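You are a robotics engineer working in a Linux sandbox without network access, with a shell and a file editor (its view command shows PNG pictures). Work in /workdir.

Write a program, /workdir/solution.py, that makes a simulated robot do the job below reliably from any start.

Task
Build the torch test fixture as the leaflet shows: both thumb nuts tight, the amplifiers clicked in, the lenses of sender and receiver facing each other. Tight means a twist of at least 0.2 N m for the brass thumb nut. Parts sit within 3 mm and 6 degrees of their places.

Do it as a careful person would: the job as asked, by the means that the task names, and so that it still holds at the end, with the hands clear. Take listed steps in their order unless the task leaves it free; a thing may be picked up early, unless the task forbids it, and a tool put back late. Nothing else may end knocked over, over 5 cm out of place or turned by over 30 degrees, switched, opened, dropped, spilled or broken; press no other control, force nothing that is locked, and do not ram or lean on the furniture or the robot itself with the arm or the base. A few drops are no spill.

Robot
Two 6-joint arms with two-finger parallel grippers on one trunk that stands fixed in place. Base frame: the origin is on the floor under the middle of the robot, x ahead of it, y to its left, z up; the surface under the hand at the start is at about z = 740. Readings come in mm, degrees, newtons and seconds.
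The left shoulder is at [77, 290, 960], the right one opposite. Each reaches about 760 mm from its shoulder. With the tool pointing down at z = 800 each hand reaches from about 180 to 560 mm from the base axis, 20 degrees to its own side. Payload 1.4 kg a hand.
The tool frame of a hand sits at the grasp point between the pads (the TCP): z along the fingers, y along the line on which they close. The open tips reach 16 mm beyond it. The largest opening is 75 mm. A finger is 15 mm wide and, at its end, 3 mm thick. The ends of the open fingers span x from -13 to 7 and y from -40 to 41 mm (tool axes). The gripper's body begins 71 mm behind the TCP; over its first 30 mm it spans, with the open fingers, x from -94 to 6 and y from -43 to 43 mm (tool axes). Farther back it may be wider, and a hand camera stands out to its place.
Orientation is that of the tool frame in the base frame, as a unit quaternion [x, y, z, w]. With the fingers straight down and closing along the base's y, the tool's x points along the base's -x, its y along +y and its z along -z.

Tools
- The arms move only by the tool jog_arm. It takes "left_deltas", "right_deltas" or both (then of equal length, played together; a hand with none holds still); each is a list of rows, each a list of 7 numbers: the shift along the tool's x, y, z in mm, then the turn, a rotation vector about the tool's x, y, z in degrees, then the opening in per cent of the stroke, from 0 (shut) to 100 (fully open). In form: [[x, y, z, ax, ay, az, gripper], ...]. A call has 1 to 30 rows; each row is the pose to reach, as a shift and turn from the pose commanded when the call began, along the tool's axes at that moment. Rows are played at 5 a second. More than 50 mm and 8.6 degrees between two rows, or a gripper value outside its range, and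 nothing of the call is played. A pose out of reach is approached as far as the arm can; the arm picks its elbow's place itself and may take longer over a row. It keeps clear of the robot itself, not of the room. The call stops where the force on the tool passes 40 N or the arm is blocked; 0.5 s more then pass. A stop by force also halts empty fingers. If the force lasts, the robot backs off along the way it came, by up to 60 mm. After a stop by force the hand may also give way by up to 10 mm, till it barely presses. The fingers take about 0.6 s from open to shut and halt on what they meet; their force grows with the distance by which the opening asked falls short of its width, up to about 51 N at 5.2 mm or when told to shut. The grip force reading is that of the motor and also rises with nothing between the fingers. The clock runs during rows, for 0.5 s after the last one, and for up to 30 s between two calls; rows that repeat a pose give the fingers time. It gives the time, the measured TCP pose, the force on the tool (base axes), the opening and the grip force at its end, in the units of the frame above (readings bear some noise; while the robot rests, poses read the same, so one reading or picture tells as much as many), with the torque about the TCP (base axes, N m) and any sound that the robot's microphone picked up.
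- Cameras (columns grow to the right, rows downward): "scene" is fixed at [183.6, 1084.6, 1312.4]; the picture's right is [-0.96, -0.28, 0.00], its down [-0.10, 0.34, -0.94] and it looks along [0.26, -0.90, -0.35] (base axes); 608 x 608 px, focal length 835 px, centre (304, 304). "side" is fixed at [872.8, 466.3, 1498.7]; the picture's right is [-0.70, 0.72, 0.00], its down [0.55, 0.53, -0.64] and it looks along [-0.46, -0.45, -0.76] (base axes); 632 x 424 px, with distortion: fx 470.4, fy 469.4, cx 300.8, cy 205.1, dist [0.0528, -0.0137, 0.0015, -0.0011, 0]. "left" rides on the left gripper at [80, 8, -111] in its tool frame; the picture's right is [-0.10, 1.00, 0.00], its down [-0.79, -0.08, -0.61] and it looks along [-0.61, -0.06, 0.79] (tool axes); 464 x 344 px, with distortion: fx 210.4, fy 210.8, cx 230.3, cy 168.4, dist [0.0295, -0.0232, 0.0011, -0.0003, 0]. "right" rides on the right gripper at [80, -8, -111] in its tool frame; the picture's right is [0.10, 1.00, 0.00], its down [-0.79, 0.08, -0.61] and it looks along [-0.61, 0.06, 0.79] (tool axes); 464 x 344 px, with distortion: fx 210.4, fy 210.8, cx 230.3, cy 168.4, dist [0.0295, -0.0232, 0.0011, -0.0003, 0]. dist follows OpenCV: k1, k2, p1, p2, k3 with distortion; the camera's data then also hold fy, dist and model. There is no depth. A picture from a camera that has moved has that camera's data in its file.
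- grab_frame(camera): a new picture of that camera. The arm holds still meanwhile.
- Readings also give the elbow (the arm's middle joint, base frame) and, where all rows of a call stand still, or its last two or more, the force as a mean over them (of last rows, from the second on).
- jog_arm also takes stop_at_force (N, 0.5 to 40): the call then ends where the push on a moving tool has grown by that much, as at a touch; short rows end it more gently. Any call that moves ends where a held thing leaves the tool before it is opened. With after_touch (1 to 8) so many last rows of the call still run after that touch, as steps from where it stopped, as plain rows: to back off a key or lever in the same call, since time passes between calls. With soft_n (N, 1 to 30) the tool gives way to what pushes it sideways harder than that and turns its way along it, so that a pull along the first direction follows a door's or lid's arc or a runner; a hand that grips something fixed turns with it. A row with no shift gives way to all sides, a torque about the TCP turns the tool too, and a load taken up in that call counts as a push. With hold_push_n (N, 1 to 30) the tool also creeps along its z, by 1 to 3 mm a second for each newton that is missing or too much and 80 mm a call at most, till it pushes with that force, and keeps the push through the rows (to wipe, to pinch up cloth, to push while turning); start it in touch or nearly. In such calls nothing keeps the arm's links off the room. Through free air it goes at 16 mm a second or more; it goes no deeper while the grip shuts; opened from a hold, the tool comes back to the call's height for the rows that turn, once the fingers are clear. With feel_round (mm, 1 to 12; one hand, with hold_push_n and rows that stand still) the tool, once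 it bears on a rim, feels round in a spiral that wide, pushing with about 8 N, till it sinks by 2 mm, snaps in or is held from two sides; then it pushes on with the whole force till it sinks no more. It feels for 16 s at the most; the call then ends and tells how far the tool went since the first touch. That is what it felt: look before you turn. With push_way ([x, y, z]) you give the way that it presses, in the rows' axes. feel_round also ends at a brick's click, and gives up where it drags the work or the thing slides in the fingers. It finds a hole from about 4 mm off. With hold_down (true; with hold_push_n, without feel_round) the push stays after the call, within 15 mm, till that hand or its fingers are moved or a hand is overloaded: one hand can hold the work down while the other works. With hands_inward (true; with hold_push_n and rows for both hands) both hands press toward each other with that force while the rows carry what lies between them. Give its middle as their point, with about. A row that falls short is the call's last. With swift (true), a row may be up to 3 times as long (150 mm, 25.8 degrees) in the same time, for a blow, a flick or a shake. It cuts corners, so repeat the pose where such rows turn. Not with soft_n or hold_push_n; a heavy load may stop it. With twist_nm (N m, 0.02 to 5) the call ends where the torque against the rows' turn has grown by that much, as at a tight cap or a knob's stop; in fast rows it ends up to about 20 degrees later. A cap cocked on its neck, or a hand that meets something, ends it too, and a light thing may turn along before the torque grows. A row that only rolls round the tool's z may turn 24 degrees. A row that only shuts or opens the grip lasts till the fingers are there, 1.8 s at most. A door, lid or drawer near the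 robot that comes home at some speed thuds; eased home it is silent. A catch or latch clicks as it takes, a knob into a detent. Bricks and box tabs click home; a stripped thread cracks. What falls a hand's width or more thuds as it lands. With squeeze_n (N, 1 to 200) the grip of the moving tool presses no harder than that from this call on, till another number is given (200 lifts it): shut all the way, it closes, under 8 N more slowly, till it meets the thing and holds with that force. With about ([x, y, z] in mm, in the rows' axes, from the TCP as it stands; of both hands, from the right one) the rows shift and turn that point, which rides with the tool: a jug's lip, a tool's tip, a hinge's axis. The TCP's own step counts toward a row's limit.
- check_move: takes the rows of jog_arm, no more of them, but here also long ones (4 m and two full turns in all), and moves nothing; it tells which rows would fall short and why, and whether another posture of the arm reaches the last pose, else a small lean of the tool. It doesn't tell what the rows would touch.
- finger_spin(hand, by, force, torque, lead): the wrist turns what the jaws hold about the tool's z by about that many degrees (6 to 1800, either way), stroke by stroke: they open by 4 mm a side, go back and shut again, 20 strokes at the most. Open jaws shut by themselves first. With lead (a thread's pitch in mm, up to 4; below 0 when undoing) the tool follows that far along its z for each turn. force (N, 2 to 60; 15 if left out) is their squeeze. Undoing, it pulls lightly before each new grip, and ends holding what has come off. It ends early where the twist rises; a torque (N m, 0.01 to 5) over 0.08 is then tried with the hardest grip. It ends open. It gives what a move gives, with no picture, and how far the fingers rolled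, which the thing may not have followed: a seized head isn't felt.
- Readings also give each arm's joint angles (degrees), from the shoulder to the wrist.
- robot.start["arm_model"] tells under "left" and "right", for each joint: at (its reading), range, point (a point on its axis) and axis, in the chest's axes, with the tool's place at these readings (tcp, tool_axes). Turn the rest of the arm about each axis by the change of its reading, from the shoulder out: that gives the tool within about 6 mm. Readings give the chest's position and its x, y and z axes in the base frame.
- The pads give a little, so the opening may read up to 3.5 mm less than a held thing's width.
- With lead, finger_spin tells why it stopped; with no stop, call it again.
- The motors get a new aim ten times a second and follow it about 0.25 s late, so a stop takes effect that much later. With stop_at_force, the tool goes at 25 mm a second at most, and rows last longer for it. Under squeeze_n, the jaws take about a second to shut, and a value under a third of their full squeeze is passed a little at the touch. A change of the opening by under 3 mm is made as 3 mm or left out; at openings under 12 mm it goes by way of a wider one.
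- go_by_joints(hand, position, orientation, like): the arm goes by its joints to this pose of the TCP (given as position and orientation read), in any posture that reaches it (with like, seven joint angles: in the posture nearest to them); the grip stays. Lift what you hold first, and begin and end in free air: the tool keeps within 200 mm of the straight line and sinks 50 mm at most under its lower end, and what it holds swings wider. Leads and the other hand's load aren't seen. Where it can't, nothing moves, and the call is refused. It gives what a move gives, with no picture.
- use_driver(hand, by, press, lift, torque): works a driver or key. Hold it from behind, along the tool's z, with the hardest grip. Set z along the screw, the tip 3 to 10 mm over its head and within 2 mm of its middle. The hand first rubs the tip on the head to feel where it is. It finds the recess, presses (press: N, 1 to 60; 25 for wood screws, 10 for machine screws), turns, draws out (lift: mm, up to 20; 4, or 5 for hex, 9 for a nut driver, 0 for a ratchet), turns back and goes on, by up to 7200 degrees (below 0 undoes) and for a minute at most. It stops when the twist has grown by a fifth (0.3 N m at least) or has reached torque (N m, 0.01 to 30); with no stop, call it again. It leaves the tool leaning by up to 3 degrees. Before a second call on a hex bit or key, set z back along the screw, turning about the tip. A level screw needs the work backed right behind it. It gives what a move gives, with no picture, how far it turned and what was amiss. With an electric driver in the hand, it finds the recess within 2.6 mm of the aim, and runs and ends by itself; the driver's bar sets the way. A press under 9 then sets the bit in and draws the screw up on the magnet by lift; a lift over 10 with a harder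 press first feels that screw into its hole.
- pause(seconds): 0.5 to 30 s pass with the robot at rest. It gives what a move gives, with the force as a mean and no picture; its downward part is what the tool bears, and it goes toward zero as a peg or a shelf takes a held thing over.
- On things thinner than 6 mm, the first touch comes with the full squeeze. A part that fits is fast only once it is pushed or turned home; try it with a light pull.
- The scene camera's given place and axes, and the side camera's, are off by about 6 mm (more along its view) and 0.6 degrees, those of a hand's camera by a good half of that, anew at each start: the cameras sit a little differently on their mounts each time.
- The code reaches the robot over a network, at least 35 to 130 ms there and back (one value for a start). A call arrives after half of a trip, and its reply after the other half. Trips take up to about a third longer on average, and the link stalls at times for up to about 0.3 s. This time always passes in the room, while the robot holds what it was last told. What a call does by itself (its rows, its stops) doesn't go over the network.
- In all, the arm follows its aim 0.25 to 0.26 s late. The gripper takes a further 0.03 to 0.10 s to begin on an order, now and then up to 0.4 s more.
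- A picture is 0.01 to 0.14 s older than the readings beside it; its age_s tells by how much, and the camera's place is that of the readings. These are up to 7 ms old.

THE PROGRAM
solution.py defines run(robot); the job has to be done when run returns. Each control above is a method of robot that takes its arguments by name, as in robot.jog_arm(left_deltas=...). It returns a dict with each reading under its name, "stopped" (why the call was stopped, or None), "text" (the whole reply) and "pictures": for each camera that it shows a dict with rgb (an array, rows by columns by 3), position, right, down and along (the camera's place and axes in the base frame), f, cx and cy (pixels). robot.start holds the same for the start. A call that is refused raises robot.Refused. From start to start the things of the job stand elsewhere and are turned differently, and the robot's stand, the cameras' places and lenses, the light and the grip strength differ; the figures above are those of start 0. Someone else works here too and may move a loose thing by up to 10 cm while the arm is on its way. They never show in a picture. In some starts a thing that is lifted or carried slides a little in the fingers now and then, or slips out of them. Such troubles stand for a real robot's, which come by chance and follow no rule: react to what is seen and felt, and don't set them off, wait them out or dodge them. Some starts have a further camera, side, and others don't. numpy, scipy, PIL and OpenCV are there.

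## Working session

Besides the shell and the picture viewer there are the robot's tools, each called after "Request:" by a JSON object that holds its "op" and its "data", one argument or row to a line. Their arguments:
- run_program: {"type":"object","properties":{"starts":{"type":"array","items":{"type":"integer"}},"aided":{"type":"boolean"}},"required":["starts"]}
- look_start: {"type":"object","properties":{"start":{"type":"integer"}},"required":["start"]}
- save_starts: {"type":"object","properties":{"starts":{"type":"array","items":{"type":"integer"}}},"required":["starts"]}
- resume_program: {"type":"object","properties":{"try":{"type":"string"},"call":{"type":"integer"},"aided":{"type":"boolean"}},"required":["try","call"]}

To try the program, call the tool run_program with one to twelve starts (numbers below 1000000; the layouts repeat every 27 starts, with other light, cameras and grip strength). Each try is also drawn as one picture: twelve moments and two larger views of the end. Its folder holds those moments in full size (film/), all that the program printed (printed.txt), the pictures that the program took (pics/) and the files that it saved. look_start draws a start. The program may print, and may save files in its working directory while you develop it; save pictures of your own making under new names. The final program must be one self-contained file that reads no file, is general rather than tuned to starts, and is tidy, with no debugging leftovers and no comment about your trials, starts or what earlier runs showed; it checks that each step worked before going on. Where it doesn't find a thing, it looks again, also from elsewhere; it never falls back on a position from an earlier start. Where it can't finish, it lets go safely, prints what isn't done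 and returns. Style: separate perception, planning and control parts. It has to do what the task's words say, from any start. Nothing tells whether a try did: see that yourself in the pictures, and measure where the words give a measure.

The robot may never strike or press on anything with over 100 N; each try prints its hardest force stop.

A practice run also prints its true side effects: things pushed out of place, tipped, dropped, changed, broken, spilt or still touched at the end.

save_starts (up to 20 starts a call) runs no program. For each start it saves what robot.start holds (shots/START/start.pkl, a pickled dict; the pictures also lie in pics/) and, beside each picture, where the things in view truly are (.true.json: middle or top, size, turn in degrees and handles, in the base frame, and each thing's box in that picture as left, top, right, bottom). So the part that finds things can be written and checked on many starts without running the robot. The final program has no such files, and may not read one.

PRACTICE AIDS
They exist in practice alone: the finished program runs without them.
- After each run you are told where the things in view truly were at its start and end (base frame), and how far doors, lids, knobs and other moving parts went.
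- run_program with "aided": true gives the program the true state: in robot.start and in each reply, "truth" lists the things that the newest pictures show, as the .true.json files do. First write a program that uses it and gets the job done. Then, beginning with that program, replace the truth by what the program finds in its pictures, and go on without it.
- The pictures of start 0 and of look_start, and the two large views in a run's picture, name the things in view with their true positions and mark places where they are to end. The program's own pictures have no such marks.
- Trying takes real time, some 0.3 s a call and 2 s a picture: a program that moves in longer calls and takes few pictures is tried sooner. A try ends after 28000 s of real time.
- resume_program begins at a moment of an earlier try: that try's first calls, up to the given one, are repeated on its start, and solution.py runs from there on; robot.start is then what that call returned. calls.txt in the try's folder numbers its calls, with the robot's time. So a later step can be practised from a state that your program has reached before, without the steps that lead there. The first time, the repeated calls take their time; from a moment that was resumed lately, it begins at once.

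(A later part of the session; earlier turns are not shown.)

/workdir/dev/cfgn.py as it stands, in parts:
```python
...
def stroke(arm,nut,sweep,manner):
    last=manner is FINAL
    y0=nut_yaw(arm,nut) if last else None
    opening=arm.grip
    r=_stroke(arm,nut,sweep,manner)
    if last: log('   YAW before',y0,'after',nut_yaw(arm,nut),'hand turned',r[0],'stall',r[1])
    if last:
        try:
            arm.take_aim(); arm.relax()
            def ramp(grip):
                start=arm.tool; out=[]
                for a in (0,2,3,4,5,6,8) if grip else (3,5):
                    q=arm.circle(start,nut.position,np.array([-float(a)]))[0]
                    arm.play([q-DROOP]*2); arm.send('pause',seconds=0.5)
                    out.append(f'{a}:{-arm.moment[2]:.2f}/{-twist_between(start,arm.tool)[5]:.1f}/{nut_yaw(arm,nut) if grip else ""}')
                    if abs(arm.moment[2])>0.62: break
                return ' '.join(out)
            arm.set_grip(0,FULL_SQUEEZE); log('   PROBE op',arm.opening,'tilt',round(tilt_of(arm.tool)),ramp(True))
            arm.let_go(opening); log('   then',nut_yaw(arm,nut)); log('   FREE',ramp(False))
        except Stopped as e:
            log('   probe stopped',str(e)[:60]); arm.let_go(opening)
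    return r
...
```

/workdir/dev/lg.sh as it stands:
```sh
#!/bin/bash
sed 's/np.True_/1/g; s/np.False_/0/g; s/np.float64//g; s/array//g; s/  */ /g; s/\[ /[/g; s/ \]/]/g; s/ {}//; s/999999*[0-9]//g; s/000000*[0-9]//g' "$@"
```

Request:
{"op": "run_program", "data": {
  "starts": [270,273,278,288,292,293,279,281,272,282,287,294],
  "aided": true
}}

```text
start 270: the program ran to its end; ended at 2430 s after 1272 calls; force stops 0; side effects: none; picture: runs/036_start270/film.png
truly, at the start (base frame, mm): buffer middle [475.0, -172.0, 758.0], turned -26.0 degrees; buffer middle [463.0, -105.0, 758.0], turned 111.0 degrees; buffer middle [583.0, 230.0, 758.0], turned -21.0 degrees; buffer middle [405.0, 197.0, 758.0], turned -108.0 degrees; nest plate middle [410.0, -40.0, 764.0], turned -90.0 degrees; barrel holder middle [599.0, 159.0, 784.0], turned -32.0 degrees; head nest middle [410.0, 103.0, 762.0], turned -90.0 degrees; setting gauge middle [542.0, -214.0, 794.0], turned -109.0 degrees; acrylic post middle [415.0, -225.0, 781.0], turned -173.0 degrees; beam sender middle [662.0, -249.0, 752.0], turned 175.0 degrees; acrylic post middle [457.0, -377.0, 749.0], turned 99.0 degrees; beam receiver middle [622.0, -357.0, 753.0], turned 152.0 degrees; brass thumb nut middle [337.0, 176.0, 753.0], turned -92.0 degrees; brass thumb nut middle [500.0, 160.0, 757.0], turned 118.0 degrees; fibre amplifier middle [414.0, -338.0, 753.0], turned 130.0 degrees; fibre amplifier middle [372.0, -345.0, 752.0], turned -71.0 degrees
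truly, at the end (base frame, mm): buffer middle [559.0, -76.0, 772.0], turned -6.0 degrees; buffer middle [594.0, 75.0, 772.0], turned -37.0 degrees; buffer middle [559.0, 75.0, 772.0], turned -78.0 degrees; nest plate middle [576.0, -1.0, 786.0], turned -90.0 degrees; barrel holder middle [576.0, 27.0, 814.0], turned -70.0 degrees; head nest middle [576.0, -29.0, 792.0], turned -134.0 degrees; setting gauge middle [575.0, 26.0, 841.0], turned -93.0 degrees; acrylic post middle [593.0, -140.0, 795.0], turned -180.0 degrees; beam sender middle [531.0, -141.0, 829.0], turned -89.0 degrees; acrylic post middle [527.0, -140.0, 795.0], turned 90.0 degrees; beam receiver middle [589.0, -140.0, 829.0], turned 91.0 degrees; brass thumb nut middle [593.0, -75.0, 799.0], turned 88.0 degrees; brass thumb nut middle [560.0, 75.0, 799.0], turned 55.0 degrees; fibre amplifier middle [519.0, 45.0, 776.0], turned 90.0 degrees; fibre amplifier middle [518.0, -25.0, 776.0], turned 90.0 degrees; teal work t-shirt middle [483.0, 457.0, 770.0], its own corners (two of the hem, then the upper outer ends) [[423.0, 456.0, 741.0], [500.0, 519.0, 746.0], [555.0, 555.0, 741.0], [382.0, 495.0, 741.0]], the middle of its top edge [572.0, 553.0, 745.0], 19% lying open
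Trying again: the buffer is not where it was
The fixture is built.

start 273: the program ran to its end; ended at 2005 s after 1097 calls; force stops 0; side effects: none; picture: runs/036_start273/film.png
truly, at the start (base frame, mm): buffer middle [603.0, -27.0, 750.0], turned 107.0 degrees; buffer middle [394.0, 215.0, 758.0], turned 89.0 degrees; buffer middle [433.0, 143.0, 758.0], turned -59.0 degrees; buffer middle [298.0, 167.0, 750.0], turned -47.0 degrees; nest plate middle [360.0, -40.0, 764.0], turned -90.0 degrees; barrel holder middle [575.0, 224.0, 784.0], turned 92.0 degrees; head nest middle [312.0, 102.0, 762.0], turned 28.0 degrees; setting gauge middle [325.0, -179.0, 794.0], turned -21.0 degrees; acrylic post middle [576.0, -328.0, 781.0], turned 140.0 degrees; beam sender middle [387.0, -326.0, 761.0], turned -3.0 degrees; acrylic post middle [427.0, -282.0, 781.0], turned 28.0 degrees; beam receiver middle [533.0, -262.0, 761.0], turned 0.0 degrees; brass thumb nut middle [404.0, 98.0, 757.0], turned -169.0 degrees; brass thumb nut middle [502.0, 242.0, 757.0], turned -121.0 degrees; fibre amplifier middle [304.0, -272.0, 754.0], turned -163.0 degrees; fibre amplifier middle [487.0, -306.0, 755.0], turned 156.0 degrees
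truly, at the end (base frame, mm): buffer middle [543.0, 75.0, 772.0], turned 81.0 degrees; buffer middle [509.0, 75.0, 772.0], turned -53.0 degrees; buffer middle [509.0, -75.0, 772.0], turned -69.0 degrees; nest plate middle [526.0, 0.0, 786.0], turned -90.0 degrees; barrel holder middle [525.0, 28.0, 814.0], turned 65.0 degrees; head nest middle [525.0, -28.0, 792.0], turned 35.0 degrees; setting gauge middle [525.0, 29.0, 841.0], turned 15.0 degrees; acrylic post middle [477.0, -140.0, 795.0], turned -179.0 degrees; beam sender middle [480.0, -140.0, 829.0], turned -89.0 degrees; acrylic post middle [543.0, -140.0, 795.0], turned 1.0 degrees; beam receiver middle [540.0, -139.0, 829.0], turned 91.0 degrees; brass thumb nut middle [510.0, 75.0, 799.0], turned 151.0 degrees; brass thumb nut middle [543.0, -75.0, 799.0], turned 167.0 degrees; fibre amplifier middle [468.0, -25.0, 776.0], turned -90.0 degrees; fibre amplifier middle [468.0, 45.0, 776.0], turned -90.0 degrees; teal work t-shirt middle [433.0, 457.0, 770.0], its own corners (two of the hem, then the upper outer ends) [[373.0, 456.0, 741.0], [450.0, 519.0, 746.0], [505.0, 555.0, 741.0], [332.0, 495.0, 741.0]], the middle of its top edge [522.0, 553.0, 745.0], 19% lying open
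The fixture is built.

start 278: the program ran to its end; ended at 2093 s after 1155 calls; force stops 0; side effects: none; picture: runs/036_start278/film.png
truly, at the start (base frame, mm): buffer middle [422.0, 92.0, 758.0], turned 81.0 degrees; buffer middle [502.0, 223.0, 758.0], turned 85.0 degrees; buffer middle [503.0, 310.0, 750.0], turned -15.0 degrees; buffer middle [424.0, 261.0, 758.0], turned -177.0 degrees; nest plate middle [360.0, 10.0, 764.0], turned -90.0 degrees; barrel holder middle [577.0, 277.0, 784.0], turned -44.0 degrees; head nest middle [360.0, 153.0, 762.0], turned -90.0 degrees; setting gauge middle [654.0, -361.0, 757.0], turned -94.0 degrees; acrylic post middle [640.0, -76.0, 749.0], turned 96.0 degrees; beam sender middle [348.0, -305.0, 752.0], turned 102.0 degrees; acrylic post middle [357.0, -168.0, 781.0], turned 40.0 degrees; beam receiver middle [481.0, -191.0, 761.0], turned -151.0 degrees; brass thumb nut middle [424.0, 46.0, 757.0], turned -147.0 degrees; brass thumb nut middle [392.0, 221.0, 757.0], turned 126.0 degrees; fibre amplifier middle [420.0, -279.0, 755.0], turned 166.0 degrees; fibre amplifier middle [298.0, 150.0, 752.0], turned -68.0 degrees
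truly, at the end (base frame, mm): buffer middle [509.0, -25.0, 772.0], turned 41.0 degrees; buffer middle [509.0, 125.0, 772.0], turned 81.0 degrees; buffer middle [543.0, 125.0, 772.0], turned -174.0 degrees; nest plate middle [526.0, 51.0, 786.0], turned -90.0 degrees; barrel holder middle [525.0, 79.0, 814.0], turned -80.0 degrees; head nest middle [525.0, 23.0, 792.0], turned -84.0 degrees; setting gauge middle [525.0, 80.0, 841.0], turned -148.0 degrees; acrylic post middle [477.0, -90.0, 795.0], turned 1.0 degrees; beam sender middle [481.0, -89.0, 829.0], turned -90.0 degrees; acrylic post middle [543.0, -90.0, 795.0], turned 0.0 degrees; beam receiver middle [540.0, -89.0, 829.0], turned 91.0 degrees; brass thumb nut middle [543.0, -25.0, 799.0], turned -170.0 degrees; brass thumb nut middle [509.0, 125.0, 799.0], turned 69.0 degrees; fibre amplifier middle [468.0, 95.0, 776.0], turned 90.0 degrees; fibre amplifier middle [468.0, 25.0, 776.0], turned 90.0 degrees; teal work t-shirt middle [433.0, 507.0, 770.0], its own corners (two of the hem, then the upper outer ends) [[373.0, 506.0, 741.0], [450.0, 569.0, 746.0], [505.0, 605.0, 741.0], [332.0, 545.0, 741.0]], the middle of its top edge [522.0, 603.0, 745.0], 19% lying open
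The fixture is built.

start 288: the program ran to its end; ended at 2146 s after 1186 calls; force stops 0; side effects: none; picture: runs/036_start288/film.png
truly, at the start (base frame, mm): buffer middle [521.0, 318.0, 758.0], turned -144.0 degrees; buffer middle [342.0, 191.0, 750.0], turned -158.0 degrees; buffer middle [369.0, 421.0, 747.0], turned -6.0 degrees; buffer middle [407.0, 361.0, 758.0], turned 83.0 degrees; nest plate middle [410.0, 110.0, 764.0], turned -90.0 degrees; barrel holder middle [618.0, 378.0, 784.0], turned 162.0 degrees; head nest middle [517.0, 391.0, 762.0], turned 57.0 degrees; setting gauge middle [534.0, -246.0, 760.0], turned -178.0 degrees; acrylic post middle [396.0, -59.0, 781.0], turned 89.0 degrees; beam sender middle [469.0, 140.0, 761.0], turned 170.0 degrees; acrylic post middle [445.0, -88.0, 781.0], turned 43.0 degrees; beam receiver middle [367.0, -147.0, 761.0], turned -68.0 degrees; brass thumb nut middle [589.0, 294.0, 757.0], turned -178.0 degrees; brass thumb nut middle [449.0, 384.0, 757.0], turned 20.0 degrees; fibre amplifier middle [501.0, -141.0, 755.0], turned -173.0 degrees; fibre amplifier middle [515.0, -93.0, 755.0], turned 46.0 degrees
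truly, at the end (base frame, mm): buffer middle [593.0, 224.0, 772.0], turned -168.0 degrees; buffer middle [559.0, 75.0, 772.0], turned -172.0 degrees; buffer middle [559.0, 225.0, 772.0], turned 65.0 degrees; nest plate middle [577.0, 149.0, 786.0], turned -90.0 degrees; barrel holder middle [576.0, 177.0, 814.0], turned 140.0 degrees; head nest middle [576.0, 121.0, 792.0], turned 38.0 degrees; setting gauge middle [576.0, 178.0, 841.0], turned -153.0 degrees; acrylic post middle [593.0, 10.0, 795.0], turned 180.0 degrees; beam sender middle [531.0, 10.0, 829.0], turned -90.0 degrees; acrylic post middle [527.0, 10.0, 795.0], turned 90.0 degrees; beam receiver middle [589.0, 10.0, 829.0], turned 90.0 degrees; brass thumb nut middle [593.0, 75.0, 799.0], turned 122.0 degrees; brass thumb nut middle [559.0, 225.0, 799.0], turned -68.0 degrees; fibre amplifier middle [518.0, 125.0, 776.0], turned 90.0 degrees; fibre amplifier middle [518.0, 195.0, 776.0], turned -90.0 degrees
The fixture is built.

start 292: the program ran to its end; ended at 2230 s after 1152 calls; force stops 0; side effects: none; picture: runs/036_start292/film.png
truly, at the start (base frame, mm): buffer middle [557.0, 104.0, 747.0], turned 93.0 degrees; buffer middle [376.0, 99.0, 758.0], turned 91.0 degrees; buffer middle [555.0, -2.0, 747.0], turned 93.0 degrees; buffer middle [381.0, 316.0, 747.0], turned 175.0 degrees; nest plate middle [310.0, 10.0, 764.0], turned -90.0 degrees; barrel holder middle [284.0, 267.0, 784.0], turned -34.0 degrees; head nest middle [310.0, 153.0, 762.0], turned -90.0 degrees; setting gauge middle [398.0, -232.0, 794.0], turned 152.0 degrees; acrylic post middle [374.0, 33.0, 781.0], turned 38.0 degrees; beam sender middle [281.0, -128.0, 761.0], turned 148.0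 degrees; acrylic post middle [531.0, -293.0, 773.0], turned -32.0 degrees; beam receiver middle [409.0, -160.0, 761.0], turned -135.0 degrees; brass thumb nut middle [460.0, 295.0, 757.0], turned -12.0 degrees; brass thumb nut middle [470.0, 214.0, 757.0], turned -139.0 degrees; fibre amplifier middle [256.0, -256.0, 754.0], turned -52.0 degrees; fibre amplifier middle [555.0, -127.0, 752.0], turned 132.0 degrees
truly, at the end (base frame, mm): buffer middle [459.0, 125.0, 772.0], turned -176.0 degrees; buffer middle [459.0, -25.0, 772.0], turned 85.0 degrees; buffer middle [494.0, 125.0, 772.0], turned 142.0 degrees; nest plate middle [476.0, 50.0, 786.0], turned -90.0 degrees; barrel holder middle [476.0, 78.0, 814.0], turned 47.0 degrees; head nest middle [476.0, 23.0, 792.0], turned -135.0 degrees; setting gauge middle [475.0, 78.0, 841.0], turned -177.0 degrees; acrylic post middle [427.0, -89.0, 795.0], turned -90.0 degrees; beam sender middle [431.0, -89.0, 829.0], turned -90.0 degrees; acrylic post middle [493.0, -90.0, 795.0], turned 0.0 degrees; beam receiver middle [490.0, -90.0, 829.0], turned 90.0 degrees; brass thumb nut middle [459.0, 125.0, 799.0], turned -99.0 degrees; brass thumb nut middle [493.0, -25.0, 799.0], turned 163.0 degrees; fibre amplifier middle [418.0, 95.0, 776.0], turned 90.0 degrees; fibre amplifier middle [418.0, 25.0, 776.0], turned 90.0 degrees; teal work t-shirt middle [383.0, 507.0, 770.0], its own corners (two of the hem, then the upper outer ends) [[323.0, 506.0, 741.0], [400.0, 569.0, 746.0], [455.0, 605.0, 741.0], [282.0, 545.0, 741.0]], the middle of its top edge [472.0, 603.0, 745.0], 19% lying open
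Trying again: no hand can get hold of the fibre amplifier
The fixture is built.

start 293: the program ran to its end; ended at 2338 s after 1279 calls; force stops 0; side effects: none; picture: runs/036_start293/film.png
truly, at the start (base frame, mm): buffer middle [516.0, 122.0, 758.0], turned 34.0 degrees; buffer middle [584.0, 120.0, 758.0], turned 3.0 degrees; buffer middle [438.0, 92.0, 758.0], turned -9.0 degrees; buffer middle [447.0, 243.0, 758.0], turned -24.0 degrees; nest plate middle [410.0, -40.0, 764.0], turned -90.0 degrees; barrel holder middle [675.0, 154.0, 764.0], turned 89.0 degrees; head nest middle [367.0, 112.0, 762.0], turned -72.0 degrees; setting gauge middle [557.0, -405.0, 762.0], turned 37.0 degrees; acrylic post middle [443.0, -278.0, 781.0], turned 27.0 degrees; beam sender middle [574.0, -288.0, 761.0], turned -117.0 degrees; acrylic post middle [599.0, -344.0, 773.0], turned 0.0 degrees; beam receiver middle [657.0, -300.0, 753.0], turned -106.0 degrees; brass thumb nut middle [574.0, 211.0, 757.0], turned -123.0 degrees; brass thumb nut middle [390.0, 246.0, 757.0], turned 143.0 degrees; fibre amplifier middle [423.0, -328.0, 755.0], turned -81.0 degrees; fibre amplifier middle [353.0, -284.0, 753.0], turned -139.0 degrees
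truly, at the end (base frame, mm): buffer middle [559.0, 75.0, 772.0], turned 90.0 degrees; buffer middle [559.0, -75.0, 772.0], turned -44.0 degrees; buffer middle [593.0, 75.0, 772.0], turned -12.0 degrees; nest plate middle [576.0, -1.0, 786.0], turned -90.0 degrees; barrel holder middle [576.0, 27.0, 814.0], turned 85.0 degrees; head nest middle [576.0, -28.0, 792.0], turned -104.0 degrees; setting gauge middle [576.0, 26.0, 841.0], turned -163.0 degrees; acrylic post middle [593.0, -140.0, 795.0], turned 0.0 degrees; beam sender middle [530.0, -139.0, 829.0], turned -90.0 degrees; acrylic post middle [527.0, -140.0, 795.0], turned 0.0 degrees; beam receiver middle [589.0, -140.0, 829.0], turned 91.0 degrees; brass thumb nut middle [593.0, -75.0, 799.0], turned -170.0 degrees; brass thumb nut middle [559.0, 75.0, 799.0], turned 85.0 degrees; fibre amplifier middle [518.0, -25.0, 776.0], turned 90.0 degrees; fibre amplifier middle [518.0, 45.0, 776.0], turned 90.0 degrees
The fixture is built.

start 279: the program ran to its end; ended at 1988 s after 1116 calls; force stops 0; side effects: none; picture: runs/036_start279/film.png
truly, at the start (base frame, mm): buffer middle [294.0, 244.0, 747.0], turned 91.0 degrees; buffer middle [299.0, 327.0, 750.0], turned 20.0 degrees; buffer middle [428.0, 41.0, 758.0], turned 109.0 degrees; buffer middle [578.0, 251.0, 758.0], turned 142.0 degrees; nest plate middle [360.0, 60.0, 764.0], turned -90.0 degrees; barrel holder middle [522.0, 335.0, 784.0], turned -72.0 degrees; head nest middle [521.0, 251.0, 762.0], turned -69.0 degrees; setting gauge middle [426.0, -199.0, 794.0], turned 50.0 degrees; acrylic post middle [411.0, -8.0, 781.0], turned 179.0 degrees; beam sender middle [371.0, -113.0, 761.0], turned -46.0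 degrees; acrylic post middle [532.0, -103.0, 781.0], turned -1.0 degrees; beam receiver middle [613.0, -117.0, 753.0], turned -166.0 degrees; brass thumb nut middle [394.0, 221.0, 757.0], turned -25.0 degrees; brass thumb nut middle [627.0, 114.0, 749.0], turned 106.0 degrees; fibre amplifier middle [295.0, 128.0, 751.0], turned 79.0 degrees; fibre amplifier middle [294.0, 33.0, 751.0], turned -75.0 degrees
truly, at the end (base frame, mm): buffer middle [509.0, 175.0, 772.0], turned 25.0 degrees; buffer middle [543.0, 175.0, 772.0], turned 110.0 degrees; buffer middle [508.0, 25.0, 772.0], turned 149.0 degrees; nest plate middle [526.0, 100.0, 786.0], turned -90.0 degrees; barrel holder middle [525.0, 129.0, 814.0], turned -124.0 degrees; head nest middle [525.0, 73.0, 792.0], turned -98.0 degrees; setting gauge middle [525.0, 129.0, 841.0], turned 69.0 degrees; acrylic post middle [477.0, -40.0, 795.0], turned -180.0 degrees; beam sender middle [480.0, -39.0, 829.0], turned -89.0 degrees; acrylic post middle [543.0, -40.0, 795.0], turned 0.0 degrees; beam receiver middle [539.0, -40.0, 829.0], turned 90.0 degrees; brass thumb nut middle [509.0, 175.0, 799.0], turned -79.0 degrees; brass thumb nut middle [543.0, 25.0, 799.0], turned 116.0 degrees; fibre amplifier middle [468.0, 75.0, 776.0], turned 90.0 degrees; fibre amplifier middle [468.0, 145.0, 776.0], turned 90.0 degrees
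The fixture is built.

start 281: the program ran to its end; ended at 2246 s after 1242 calls; force stops 0; side effects: none; picture: runs/036_start281/film.png
truly, at the start (base frame, mm): buffer middle [356.0, 292.0, 758.0], turned 25.0 degrees; buffer middle [370.0, 143.0, 758.0], turned 14.0 degrees; buffer middle [530.0, 234.0, 758.0], turned -143.0 degrees; buffer middle [418.0, 336.0, 758.0], turned -122.0 degrees; nest plate middle [310.0, 60.0, 764.0], turned -90.0 degrees; barrel holder middle [503.0, 327.0, 784.0], turned 96.0 degrees; head nest middle [249.0, -77.0, 758.0], turned -169.0 degrees; setting gauge middle [436.0, -135.0, 794.0], turned 129.0 degrees; acrylic post middle [247.0, -157.0, 773.0], turned -4.0 degrees; beam sender middle [562.0, -136.0, 753.0], turned -103.0 degrees; acrylic post middle [386.0, -168.0, 781.0], turned -124.0 degrees; beam receiver middle [243.0, -8.0, 757.0], turned 147.0 degrees; brass thumb nut middle [246.0, 272.0, 749.0], turned -58.0 degrees; brass thumb nut middle [466.0, 267.0, 757.0], turned 116.0 degrees; fibre amplifier middle [524.0, -218.0, 755.0], turned 62.0 degrees; fibre amplifier middle [320.0, -247.0, 752.0], turned 131.0 degrees
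truly, at the end (base frame, mm): buffer middle [459.0, 25.0, 772.0], turned -110.0 degrees; buffer middle [493.0, 175.0, 772.0], turned -35.0 degrees; buffer middle [493.0, 25.0, 772.0], turned -164.0 degrees; buffer middle [459.0, 175.0, 772.0], turned -174.0 degrees; nest plate middle [476.0, 99.0, 786.0], turned -90.0 degrees; barrel holder middle [475.0, 128.0, 814.0], turned 34.0 degrees; head nest middle [475.0, 72.0, 792.0], turned -68.0 degrees; setting gauge middle [475.0, 128.0, 841.0], turned 170.0 degrees; acrylic post middle [427.0, -40.0, 795.0], turned -90.0 degrees; beam sender middle [431.0, -40.0, 829.0], turned -90.0 degrees; acrylic post middle [493.0, -40.0, 795.0], turned 180.0 degrees; beam receiver middle [490.0, -40.0, 829.0], turned 90.0 degrees; brass thumb nut middle [493.0, 25.0, 799.0], turned -13.0 degrees; brass thumb nut middle [459.0, 175.0, 799.0], turned 86.0 degrees; fibre amplifier middle [418.0, 145.0, 776.0], turned -90.0 degrees; fibre amplifier middle [418.0, 75.0, 776.0], turned -90.0 degrees
Trying again: the fingers did not close on the beam receiver as they should
The fixture is built.

start 272: the program ran to its end; ended at 1954 s after 1115 calls; force stops 0; side effects: none; picture: runs/036_start272/film.png
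truly, at the start (base frame, mm): buffer middle [245.0, 6.0, 750.0], turned -133.0 degrees; buffer middle [371.0, -120.0, 758.0], turned 108.0 degrees; buffer middle [252.0, -79.0, 750.0], turned -70.0 degrees; buffer middle [448.0, 93.0, 758.0], turned -89.0 degrees; nest plate middle [310.0, -90.0, 764.0], turned -90.0 degrees; barrel holder middle [618.0, 167.0, 761.0], turned -90.0 degrees; head nest middle [354.0, 50.0, 762.0], turned -93.0 degrees; setting gauge middle [338.0, -282.0, 794.0], turned 2.0 degrees; acrylic post middle [376.0, -184.0, 781.0], turned 91.0 degrees; beam sender middle [418.0, -277.0, 761.0], turned 96.0 degrees; acrylic post middle [289.0, -319.0, 781.0], turned -111.0 degrees; beam receiver middle [435.0, -393.0, 758.0], turned 13.0 degrees; brass thumb nut middle [561.0, -135.0, 753.0], turned 83.0 degrees; brass thumb nut middle [400.0, 210.0, 753.0], turned 11.0 degrees; fibre amplifier middle [558.0, -264.0, 751.0], turned -76.0 degrees; fibre amplifier middle [247.0, -276.0, 751.0], turned 98.0 degrees
truly, at the end (base frame, mm): buffer middle [458.0, 25.0, 772.0], turned -85.0 degrees; buffer middle [458.0, -125.0, 772.0], turned 107.0 degrees; buffer middle [493.0, 26.0, 772.0], turned -95.0 degrees; nest plate middle [476.0, -50.0, 786.0], turned -90.0 degrees; barrel holder middle [475.0, -22.0, 814.0], turned -163.0 degrees; head nest middle [476.0, -78.0, 792.0], turned -38.0 degrees; setting gauge middle [475.0, -22.0, 841.0], turned 28.0 degrees; acrylic post middle [427.0, -190.0, 795.0], turned 90.0 degrees; beam sender middle [431.0, -190.0, 829.0], turned -90.0 degrees; acrylic post middle [493.0, -190.0, 795.0], turned -89.0 degrees; beam receiver middle [489.0, -190.0, 829.0], turned 91.0 degrees; brass thumb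 nut middle [493.0, -125.0, 799.0], turned 26.0 degrees; brass thumb nut middle [459.0, 25.0, 799.0], turned -155.0 degrees; fibre amplifier middle [418.0, -75.0, 776.0], turned 90.0 degrees; fibre amplifier middle [418.0, -5.0, 776.0], turned 90.0 degrees; teal work t-shirt middle [383.0, 407.0, 770.0], its own corners (two of the hem, then the upper outer ends) [[323.0, 406.0, 741.0], [400.0, 469.0, 746.0], [455.0, 505.0, 741.0], [282.0, 445.0, 741.0]], the middle of its top edge [472.0, 503.0, 745.0], 19% lying open
The fixture is built.

start 282: the program ran to its end; ended at 2444 s after 1298 calls; force stops 0; side effects: none; picture: runs/036_start282/film.png
truly, at the start (base frame, mm): buffer middle [407.0, 313.0, 758.0], turned 151.0 degrees; buffer middle [348.0, 194.0, 750.0], turned 114.0 degrees; buffer middle [348.0, -3.0, 750.0], turned 0.0 degrees; buffer middle [476.0, 264.0, 758.0], turned 158.0 degrees; nest plate middle [410.0, 60.0, 764.0], turned -90.0 degrees; barrel holder middle [723.0, 239.0, 761.0], turned 92.0 degrees; head nest middle [410.0, 203.0, 762.0], turned -90.0 degrees; setting gauge middle [375.0, -87.0, 794.0], turned -105.0 degrees; acrylic post middle [653.0, 131.0, 773.0], turned 180.0 degrees; beam sender middle [341.0, -170.0, 756.0], turned 130.0 degrees; acrylic post middle [487.0, -109.0, 781.0], turned -37.0 degrees; beam receiver middle [534.0, -247.0, 757.0], turned 126.0 degrees; brass thumb nut middle [351.0, 353.0, 750.0], turned -134.0 degrees; brass thumb nut middle [612.0, 358.0, 752.0], turned 166.0 degrees; fibre amplifier middle [468.0, 22.0, 755.0], turned 91.0 degrees; fibre amplifier middle [489.0, -196.0, 755.0], turned 92.0 degrees
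truly, at the end (base frame, mm): buffer middle [559.0, 25.0, 772.0], turned 109.0 degrees; buffer middle [559.0, 175.0, 772.0], turned 97.0 degrees; buffer middle [593.0, 24.0, 772.0], turned -6.0 degrees; buffer middle [593.0, 174.0, 772.0], turned 138.0 degrees; nest plate middle [576.0, 100.0, 786.0], turned -90.0 degrees; barrel holder middle [576.0, 128.0, 814.0], turned 63.0 degrees; head nest middle [576.0, 72.0, 792.0], turned -99.0 degrees; setting gauge middle [576.0, 128.0, 841.0], turned -76.0 degrees; acrylic post middle [527.0, -40.0, 795.0], turned 180.0 degrees; beam sender middle [531.0, -40.0, 829.0], turned -90.0 degrees; acrylic post middle [593.0, -40.0, 795.0], turned -90.0 degrees; beam receiver middle [590.0, -40.0, 829.0], turned 91.0 degrees; brass thumb nut middle [560.0, 175.0, 799.0], turned -179.0 degrees; brass thumb nut middle [593.0, 25.0, 799.0], turned 20.0 degrees; fibre amplifier middle [519.0, 145.0, 776.0], turned 90.0 degrees; fibre amplifier middle [518.0, 75.0, 776.0], turned 91.0 degrees
Trying again: a move fell short
Trying again: the fingers did not close on the barrel holder as they should
The fixture is built.

start 287: the program ran to its end; ended at 2912 s after 1578 calls; force stops 0; side effects: none; picture: runs/036_start287/film.png
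truly, at the start (base frame, mm): buffer middle [405.0, 259.0, 750.0], turned -115.0 degrees; buffer middle [487.0, 270.0, 747.0], turned -7.0 degrees; buffer middle [350.0, 246.0, 750.0], turned -3.0 degrees; buffer middle [463.0, 34.0, 758.0], turned 180.0 degrees; nest plate middle [410.0, -40.0, 764.0], turned -90.0 degrees; barrel holder middle [439.0, 183.0, 784.0], turned 16.0 degrees; head nest middle [439.0, 120.0, 762.0], turned -90.0 degrees; setting gauge middle [480.0, -251.0, 794.0], turned -52.0 degrees; acrylic post middle [568.0, -280.0, 781.0], turned 83.0 degrees; beam sender middle [343.0, -297.0, 752.0], turned 41.0 degrees; acrylic post middle [431.0, -216.0, 781.0], turned -45.0 degrees; beam receiver middle [325.0, -127.0, 752.0], turned -162.0 degrees; brass thumb nut middle [662.0, 132.0, 753.0], turned -106.0 degrees; brass thumb nut middle [555.0, 126.0, 757.0], turned -136.0 degrees; fibre amplifier middle [566.0, -339.0, 753.0], turned -153.0 degrees; fibre amplifier middle [653.0, 61.0, 752.0], turned 148.0 degrees
truly, at the end (base frame, mm): buffer middle [560.0, 75.0, 772.0], turned -84.0 degrees; buffer middle [594.0, 75.0, 772.0], turned 2.0 degrees; buffer middle [559.0, -75.0, 772.0], turned 142.0 degrees; nest plate middle [576.0, 0.0, 786.0], turned -90.0 degrees; barrel holder middle [577.0, 29.0, 814.0], turned 19.0 degrees; head nest middle [576.0, -28.0, 792.0], turned -130.0 degrees; setting gauge middle [577.0, 29.0, 841.0], turned -29.0 degrees; acrylic post middle [593.0, -140.0, 795.0], turned 90.0 degrees; beam sender middle [531.0, -140.0, 829.0], turned -89.0 degrees; acrylic post middle [527.0, -140.0, 795.0], turned -89.0 degrees; beam receiver middle [590.0, -140.0, 829.0], turned 91.0 degrees; brass thumb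 nut middle [594.0, -75.0, 799.0], turned 176.0 degrees; brass thumb nut middle [560.0, 75.0, 799.0], turned -141.0 degrees; fibre amplifier middle [519.0, -25.0, 776.0], turned 90.0 degrees; fibre amplifier middle [519.0, 45.0, 776.0], turned 90.0 degrees; teal work t-shirt middle [483.0, 457.0, 770.0], its own corners (two of the hem, then the upper outer ends) [[423.0, 456.0, 741.0], [500.0, 520.0, 746.0], [555.0, 555.0, 741.0], [382.0, 495.0, 741.0]], the middle of its top edge [572.0, 553.0, 745.0], 19% lying open
Trying again: the buffer is not where it was
Trying again: the fingers do not get down to the part
Trying again: the fingers do not get down to the part
Trying again: the fingers did not close on the beam sender as they should
The fixture is built.

start 294: the program ran to its end; ended at 2193 s after 1176 calls; force stops 0; side effects: none; picture: runs/036_start294/film.png
truly, at the start (base frame, mm): buffer middle [202.0, 111.0, 750.0], turned -118.0 degrees; buffer middle [322.0, 155.0, 758.0], turned -152.0 degrees; buffer middle [503.0, 21.0, 750.0], turned 23.0 degrees; buffer middle [220.0, 326.0, 758.0], turned -92.0 degrees; nest plate middle [260.0, 60.0, 764.0], turned -90.0 degrees; barrel holder middle [307.0, 348.0, 784.0], turned -38.0 degrees; head nest middle [260.0, 203.0, 762.0], turned -90.0 degrees; setting gauge middle [304.0, -165.0, 794.0], turned -40.0 degrees; acrylic post middle [252.0, -244.0, 773.0], turned -42.0 degrees; beam sender middle [185.0, -18.0, 753.0], turned 61.0 degrees; acrylic post middle [321.0, -23.0, 781.0], turned 157.0 degrees; beam receiver middle [389.0, -154.0, 761.0], turned -170.0 degrees; brass thumb nut middle [398.0, 245.0, 757.0], turned -180.0 degrees; brass thumb nut middle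 [509.0, 329.0, 753.0], turned -84.0 degrees; fibre amplifier middle [201.0, -82.0, 753.0], turned 161.0 degrees; fibre amplifier middle [351.0, -237.0, 753.0], turned -79.0 degrees
truly, at the end (base frame, mm): buffer middle [409.0, 26.0, 772.0], turned -150.0 degrees; buffer middle [409.0, 176.0, 772.0], turned 14.0 degrees; buffer middle [443.0, 176.0, 772.0], turned -173.0 degrees; nest plate middle [426.0, 100.0, 786.0], turned -90.0 degrees; barrel holder middle [426.0, 129.0, 814.0], turned -119.0 degrees; head nest middle [426.0, 73.0, 792.0], turned -155.0 degrees; setting gauge middle [426.0, 129.0, 841.0], turned -7.0 degrees; acrylic post middle [376.0, -39.0, 795.0], turned 1.0 degrees; beam sender middle [380.0, -39.0, 829.0], turned -89.0 degrees; acrylic post middle [443.0, -39.0, 795.0], turned 90.0 degrees; beam receiver middle [439.0, -39.0, 829.0], turned 90.0 degrees; brass thumb nut middle [409.0, 176.0, 799.0], turned 125.0 degrees; brass thumb nut middle [443.0, 26.0, 799.0], turned 176.0 degrees; fibre amplifier middle [368.0, 146.0, 776.0], turned -90.0 degrees; fibre amplifier middle [368.0, 76.0, 776.0], turned -90.0 degrees; red work t-shirt middle [380.0, -438.0, 764.0], its own corners (two of the hem, then the upper outer ends) [[578.0, -430.0, 742.0], [455.0, -403.0, 742.0], [439.0, -342.0, 756.0], [570.0, -532.0, 741.0]], the middle of its top edge [386.0, -404.0, 741.0], 20% lying open
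Trying again: the fingers do not get down to the part
The fixture is built.
```

```bash
cd /workdir; grep -l -E "SKIPPING|BUG|crack" runs/036_*/log.txt; for r in runs/036_start*; do echo $r; dev/lg.sh $r/log.txt | grep -E "YAW|PROBE|FREE|probe" | cut -c1-220 | sed 's/ YAW before//; s/hand turned/h/; s/ PROBE op//; s/\.0 / /g; s/\.0$//; s/:-/:/g' | tr '\n' '|' | sed 's/\(FREE[^|]*\)|/\1\n/g'; done
```

```text
runs/036_start270
 63 after 56 h 19.52 stall False| 24.8 tilt 35 0:0.01/0.0/56 2:0.28/0.4/56 3:0.30/0.8/56 4:0.30/1.8/55 5:0.32/2.9/55 6:0.28/4.0/55 8:0.29/6.2/55| FREE 3:0.11/2.6/ 5:0.09/4.4/
 97 after 91 h 16.05 stall True| 24.2 tilt 30 0:0.00/-0.0/91 2:0.25/0.2/91 3:0.37/0.5/91 4:0.43/1.2/90 5:0.44/1.9/90 6:0.47/2.8/89 8:0.58/4.4/88| FREE 3:0.12/2.2/ 5:0.10/4.2/
runs/036_start272
 -145 after -152 h 17.63 stall True| 24.2 tilt 15 0:0.04/-0.0/-152 2:0.25/0.2/-152 3:0.33/0.6/-152 4:0.41/1.2/-153 5:0.42/1.9/-153 6:0.49/2.7/-154 8:0.58/4.3/-155| FREE 3:0.06/2.4/ 5:0.07/4.2/
 34 after 29 h 18.03 stall False| 24.2 tilt 10 0:0.03/0.0/29 2:0.22/0.3/29 3:0.33/0.6/28 4:0.44/1.2/28 5:0.45/1.8/27 6:0.50/2.7/27 8:0.58/4.4/26| FREE 3:0.11/2.1/ 5:0.04/4.3/
runs/036_start273
 156 after 153 h 4.65 stall True| 24.5 tilt 15 0:0.02/0.0/152 2:0.26/0.3/152 3:0.31/0.6/152 4:0.45/1.3/151 5:0.53/2.0/151 6:0.53/2.9/150 8:0.53/4.9/149| FREE 3:0.06/2.6/ 5:0.06/4.5/
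 178 after 170 h 14.14 stall True| 24.5 tilt 25 0:0.10/-0.1/170 2:0.30/0.2/169 3:0.34/0.5/169 4:0.48/1.2/169 5:0.47/1.9/168 6:0.55/2.9/167 8:0.58/4.8/167| FREE 3:0.10/2.4/ 5:0.12/4.2/
runs/036_start278
 71 after 71 h 19.39 stall False| 24 tilt 10 0:0.01/-0.0/71 2:0.24/0.2/71 3:0.30/0.6/70 4:0.40/1.5/70 5:0.44/2.3/70 6:0.43/3.0/69 8:0.53/4.6/68| FREE 3:0.06/2.2/ 5:0.04/4.1/
 -162 after -167 h 5.1 stall True| 24.2 tilt 30 0:0.02/-0.0/-167 2:0.34/0.3/-167 3:0.41/0.7/-168 4:0.41/1.4/-168 5:0.49/2.2/-169 6:0.45/3.2/-169 8:0.50/4.8/-170| FREE 3:0.07/2.3/ 5:0.10/4.4/
runs/036_start279
 -75 after -77 h 18.89 stall False| 24.1 tilt 5 0:0.03/-0.0/-77 2:0.22/0.2/-77 3:0.30/0.5/-77 4:0.43/1.1/-78 5:0.43/1.8/-78 6:0.43/2.5/-79 8:0.59/4.0/-80| FREE 3:0.12/2.1/ 5:0.06/4.0/
 124 after 119 h 19.11 stall False| 24.1 tilt 31 0:0.04/0.0/119 2:0.31/0.3/119 3:0.34/0.6/119 4:0.38/1.3/118 5:0.43/2.0/118 6:0.46/3.1/117 8:0.55/4.6/116| FREE 3:0.06/2.3/ 5:0.17/4.2/
runs/036_start281
 90 after 88 h 5.75 stall True| 24.4 tilt 1 0:0.08/-0.0/88 2:0.27/0.4/88 3:0.32/0.7/88 4:0.34/1.1/88 5:0.41/1.7/87 6:0.48/2.6/86 8:0.62/3.9/85| FREE 3:0.08/2.0/ 5:0.09/4.1/
 -9 after -13 h 19.47 stall False| 24.6 tilt 15 0:0.02/-0.0/-12 2:0.28/0.5/-13 3:0.25/1.2/-13 4:0.24/2.2/-13 5:0.25/3.6/-13 6:0.24/4.3/-13 8:0.28/5.7/-13| FREE 3:0.09/2.2/ 5:0.10/4.0/
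runs/036_start282
 -169 after -177 h 17.05 stall True| 24.3 tilt 25 0:0.12/-0.0/-177 2:0.33/0.2/-177 3:0.38/0.6/-178 4:0.47/1.3/-178 5:0.56/1.9/-179 6:0.60/2.8/-180 8:0.67/4.4/180| FREE 3:0.12/2.3/ 5:0.10/4.1/
 30 after 23 h 8.73 stall True| 24.3 tilt 45 0:0.04/0.0/23 2:0.34/0.2/23 3:0.38/0.7/22 4:0.40/1.2/22 5:0.45/1.8/22 6:0.52/2.7/21 8:0.58/4.6/19| FREE 3:0.11/2.4/ 5:0.09/4.4/
runs/036_start287
 -133 after -139 h 18.16 stall True| 24.5 tilt 30 0:0.00/0.0/-139 2:0.26/0.3/-139 3:0.29/0.8/-140 4:0.38/1.3/-140 5:0.38/2.3/-141 6:0.39/3.0/-141 8:0.50/5.0/-142| FREE 3:0.07/2.3/ 5:0.07/4.3/
 -178 after -180 h 1.63 stall True| 24.2 tilt 35 0:0.07/-0.0/-180 2:0.27/0.4/-180 3:0.36/1.1/180 4:0.38/1.7/179 5:0.39/2.2/178 6:0.46/3.5/178 8:0.49/5.1/176| FREE 3:0.11/2.2/ 5:0.12/4.5/
runs/036_start288
 -63 after -65 h 7.13 stall True| 24.2 tilt 20 0:0.04/0.0/-65 2:0.31/0.3/-65 3:0.33/0.9/-66 4:0.41/1.4/-66 5:0.50/2.3/-67 6:0.45/3.3/-68 8:0.58/4.7/-69| FREE 3:0.04/2.3/ 5:0.08/4.3/
 129 after 125 h 11.21 stall True| 24.2 tilt 41 0:0.07/-0.0/125 2:0.33/0.3/125 3:0.32/0.9/124 4:0.43/1.6/124 5:0.42/2.4/123 6:0.44/3.3/122 8:0.46/4.8/122| FREE 3:0.10/2.4/ 5:0.11/4.4/
runs/036_start292
 -93 after -96 h 8.7 stall True| 24.4 tilt 1 0:0.04/-0.0/-96 2:0.25/0.3/-96 3:0.31/0.5/-96 4:0.41/1.0/-97 5:0.43/1.6/-97 6:0.49/2.2/-98 8:0.61/3.8/-99| FREE 3:0.11/2.0/ 5:0.10/4.0/
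 169 after 167 h 14.13 stall True| 24.1 tilt 20 0:0.06/0.0/167 2:0.21/0.3/167 3:0.36/0.7/166 4:0.45/1.3/166 5:0.45/2.1/165 6:0.49/2.9/164 8:0.61/4.7/163| FREE 3:0.09/2.2/ 5:0.08/4.4/
runs/036_start293
 90 after 88 h 19.21 stall False| 24.1 tilt 31 0:0.01/0.0/88 2:0.25/0.2/88 3:0.35/0.6/87 4:0.41/1.4/87 5:0.48/2.2/86 6:0.49/3.1/85 8:0.50/4.8/84| FREE 3:0.09/2.3/ 5:0.07/4.2/
 -163 after -167 h 19.46 stall False| 24.1 tilt 41 0:0.05/0.0/-167 2:0.23/0.2/-167 3:0.30/0.5/-167 4:0.40/1.3/-168 5:0.39/2.2/-169 6:0.44/3.3/-169 8:0.49/4.8/-170| FREE 3:0.11/2.5/ 5:0.07/4.4/
runs/036_start294
 128 after 125 h 20.21 stall False| 24.4 tilt 0 0:0.03/-0.0/125 2:0.18/0.4/125 3:0.18/1.4/125 4:0.19/2.2/125 5:0.19/2.8/125 6:0.24/3.8/125 8:0.28/5.2/124| FREE 3:0.05/2.2/ 5:0.11/3.9/
 -174 after 179 h 18.47 stall False| 24.2 tilt 5 0:0.03/-0.0/179 2:0.26/0.2/179 3:0.34/0.6/178 4:0.40/1.3/178 5:0.43/1.9/177 6:0.48/2.7/176 8:0.52/4.1/176| FREE 3:0.05/2.3/ 5:0.10/4.1/
```

```bash
cd /workdir && cat dev/mk.sh && grep -n "Stroke\|SEATING\|PROVING\|FINAL" src/j_skills.py && ls bak | tail -5 && diff -rq src bak/src_2040
```

```text
#!/bin/bash
# mk.sh file... : solution.py = src + extra dev files
cd /workdir; for f in src/*.py "$@"; do cat $f; echo; echo; done | sed -e :a -e '/^\n*$/{$d;N;ba' -e '}' > solution.py; python3 -m py_compile solution.py && wc -l solution.py
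8:Stroke = collections.namedtuple("Stroke", "squeeze sweep pace twist")  # N, degrees at most, degrees a row, N m
9:RUNNING, SEATING = Stroke(22, 360, 7, None), Stroke(40, 360, 7, 0.27)
10:PROVING, FINAL = Stroke(FULL_SQUEEZE, 50, 3, 0.27), Stroke(FULL_SQUEEZE, 20, 2, 0.45)
11:TIGHTENING = (SEATING, PROVING, FINAL)
288:                nut.fastened, turned, stalls = manner is FINAL, turned + angle, (stalls + 1) * resists
src_1445
src_1605
src_1750
src_1815
src_2040
```

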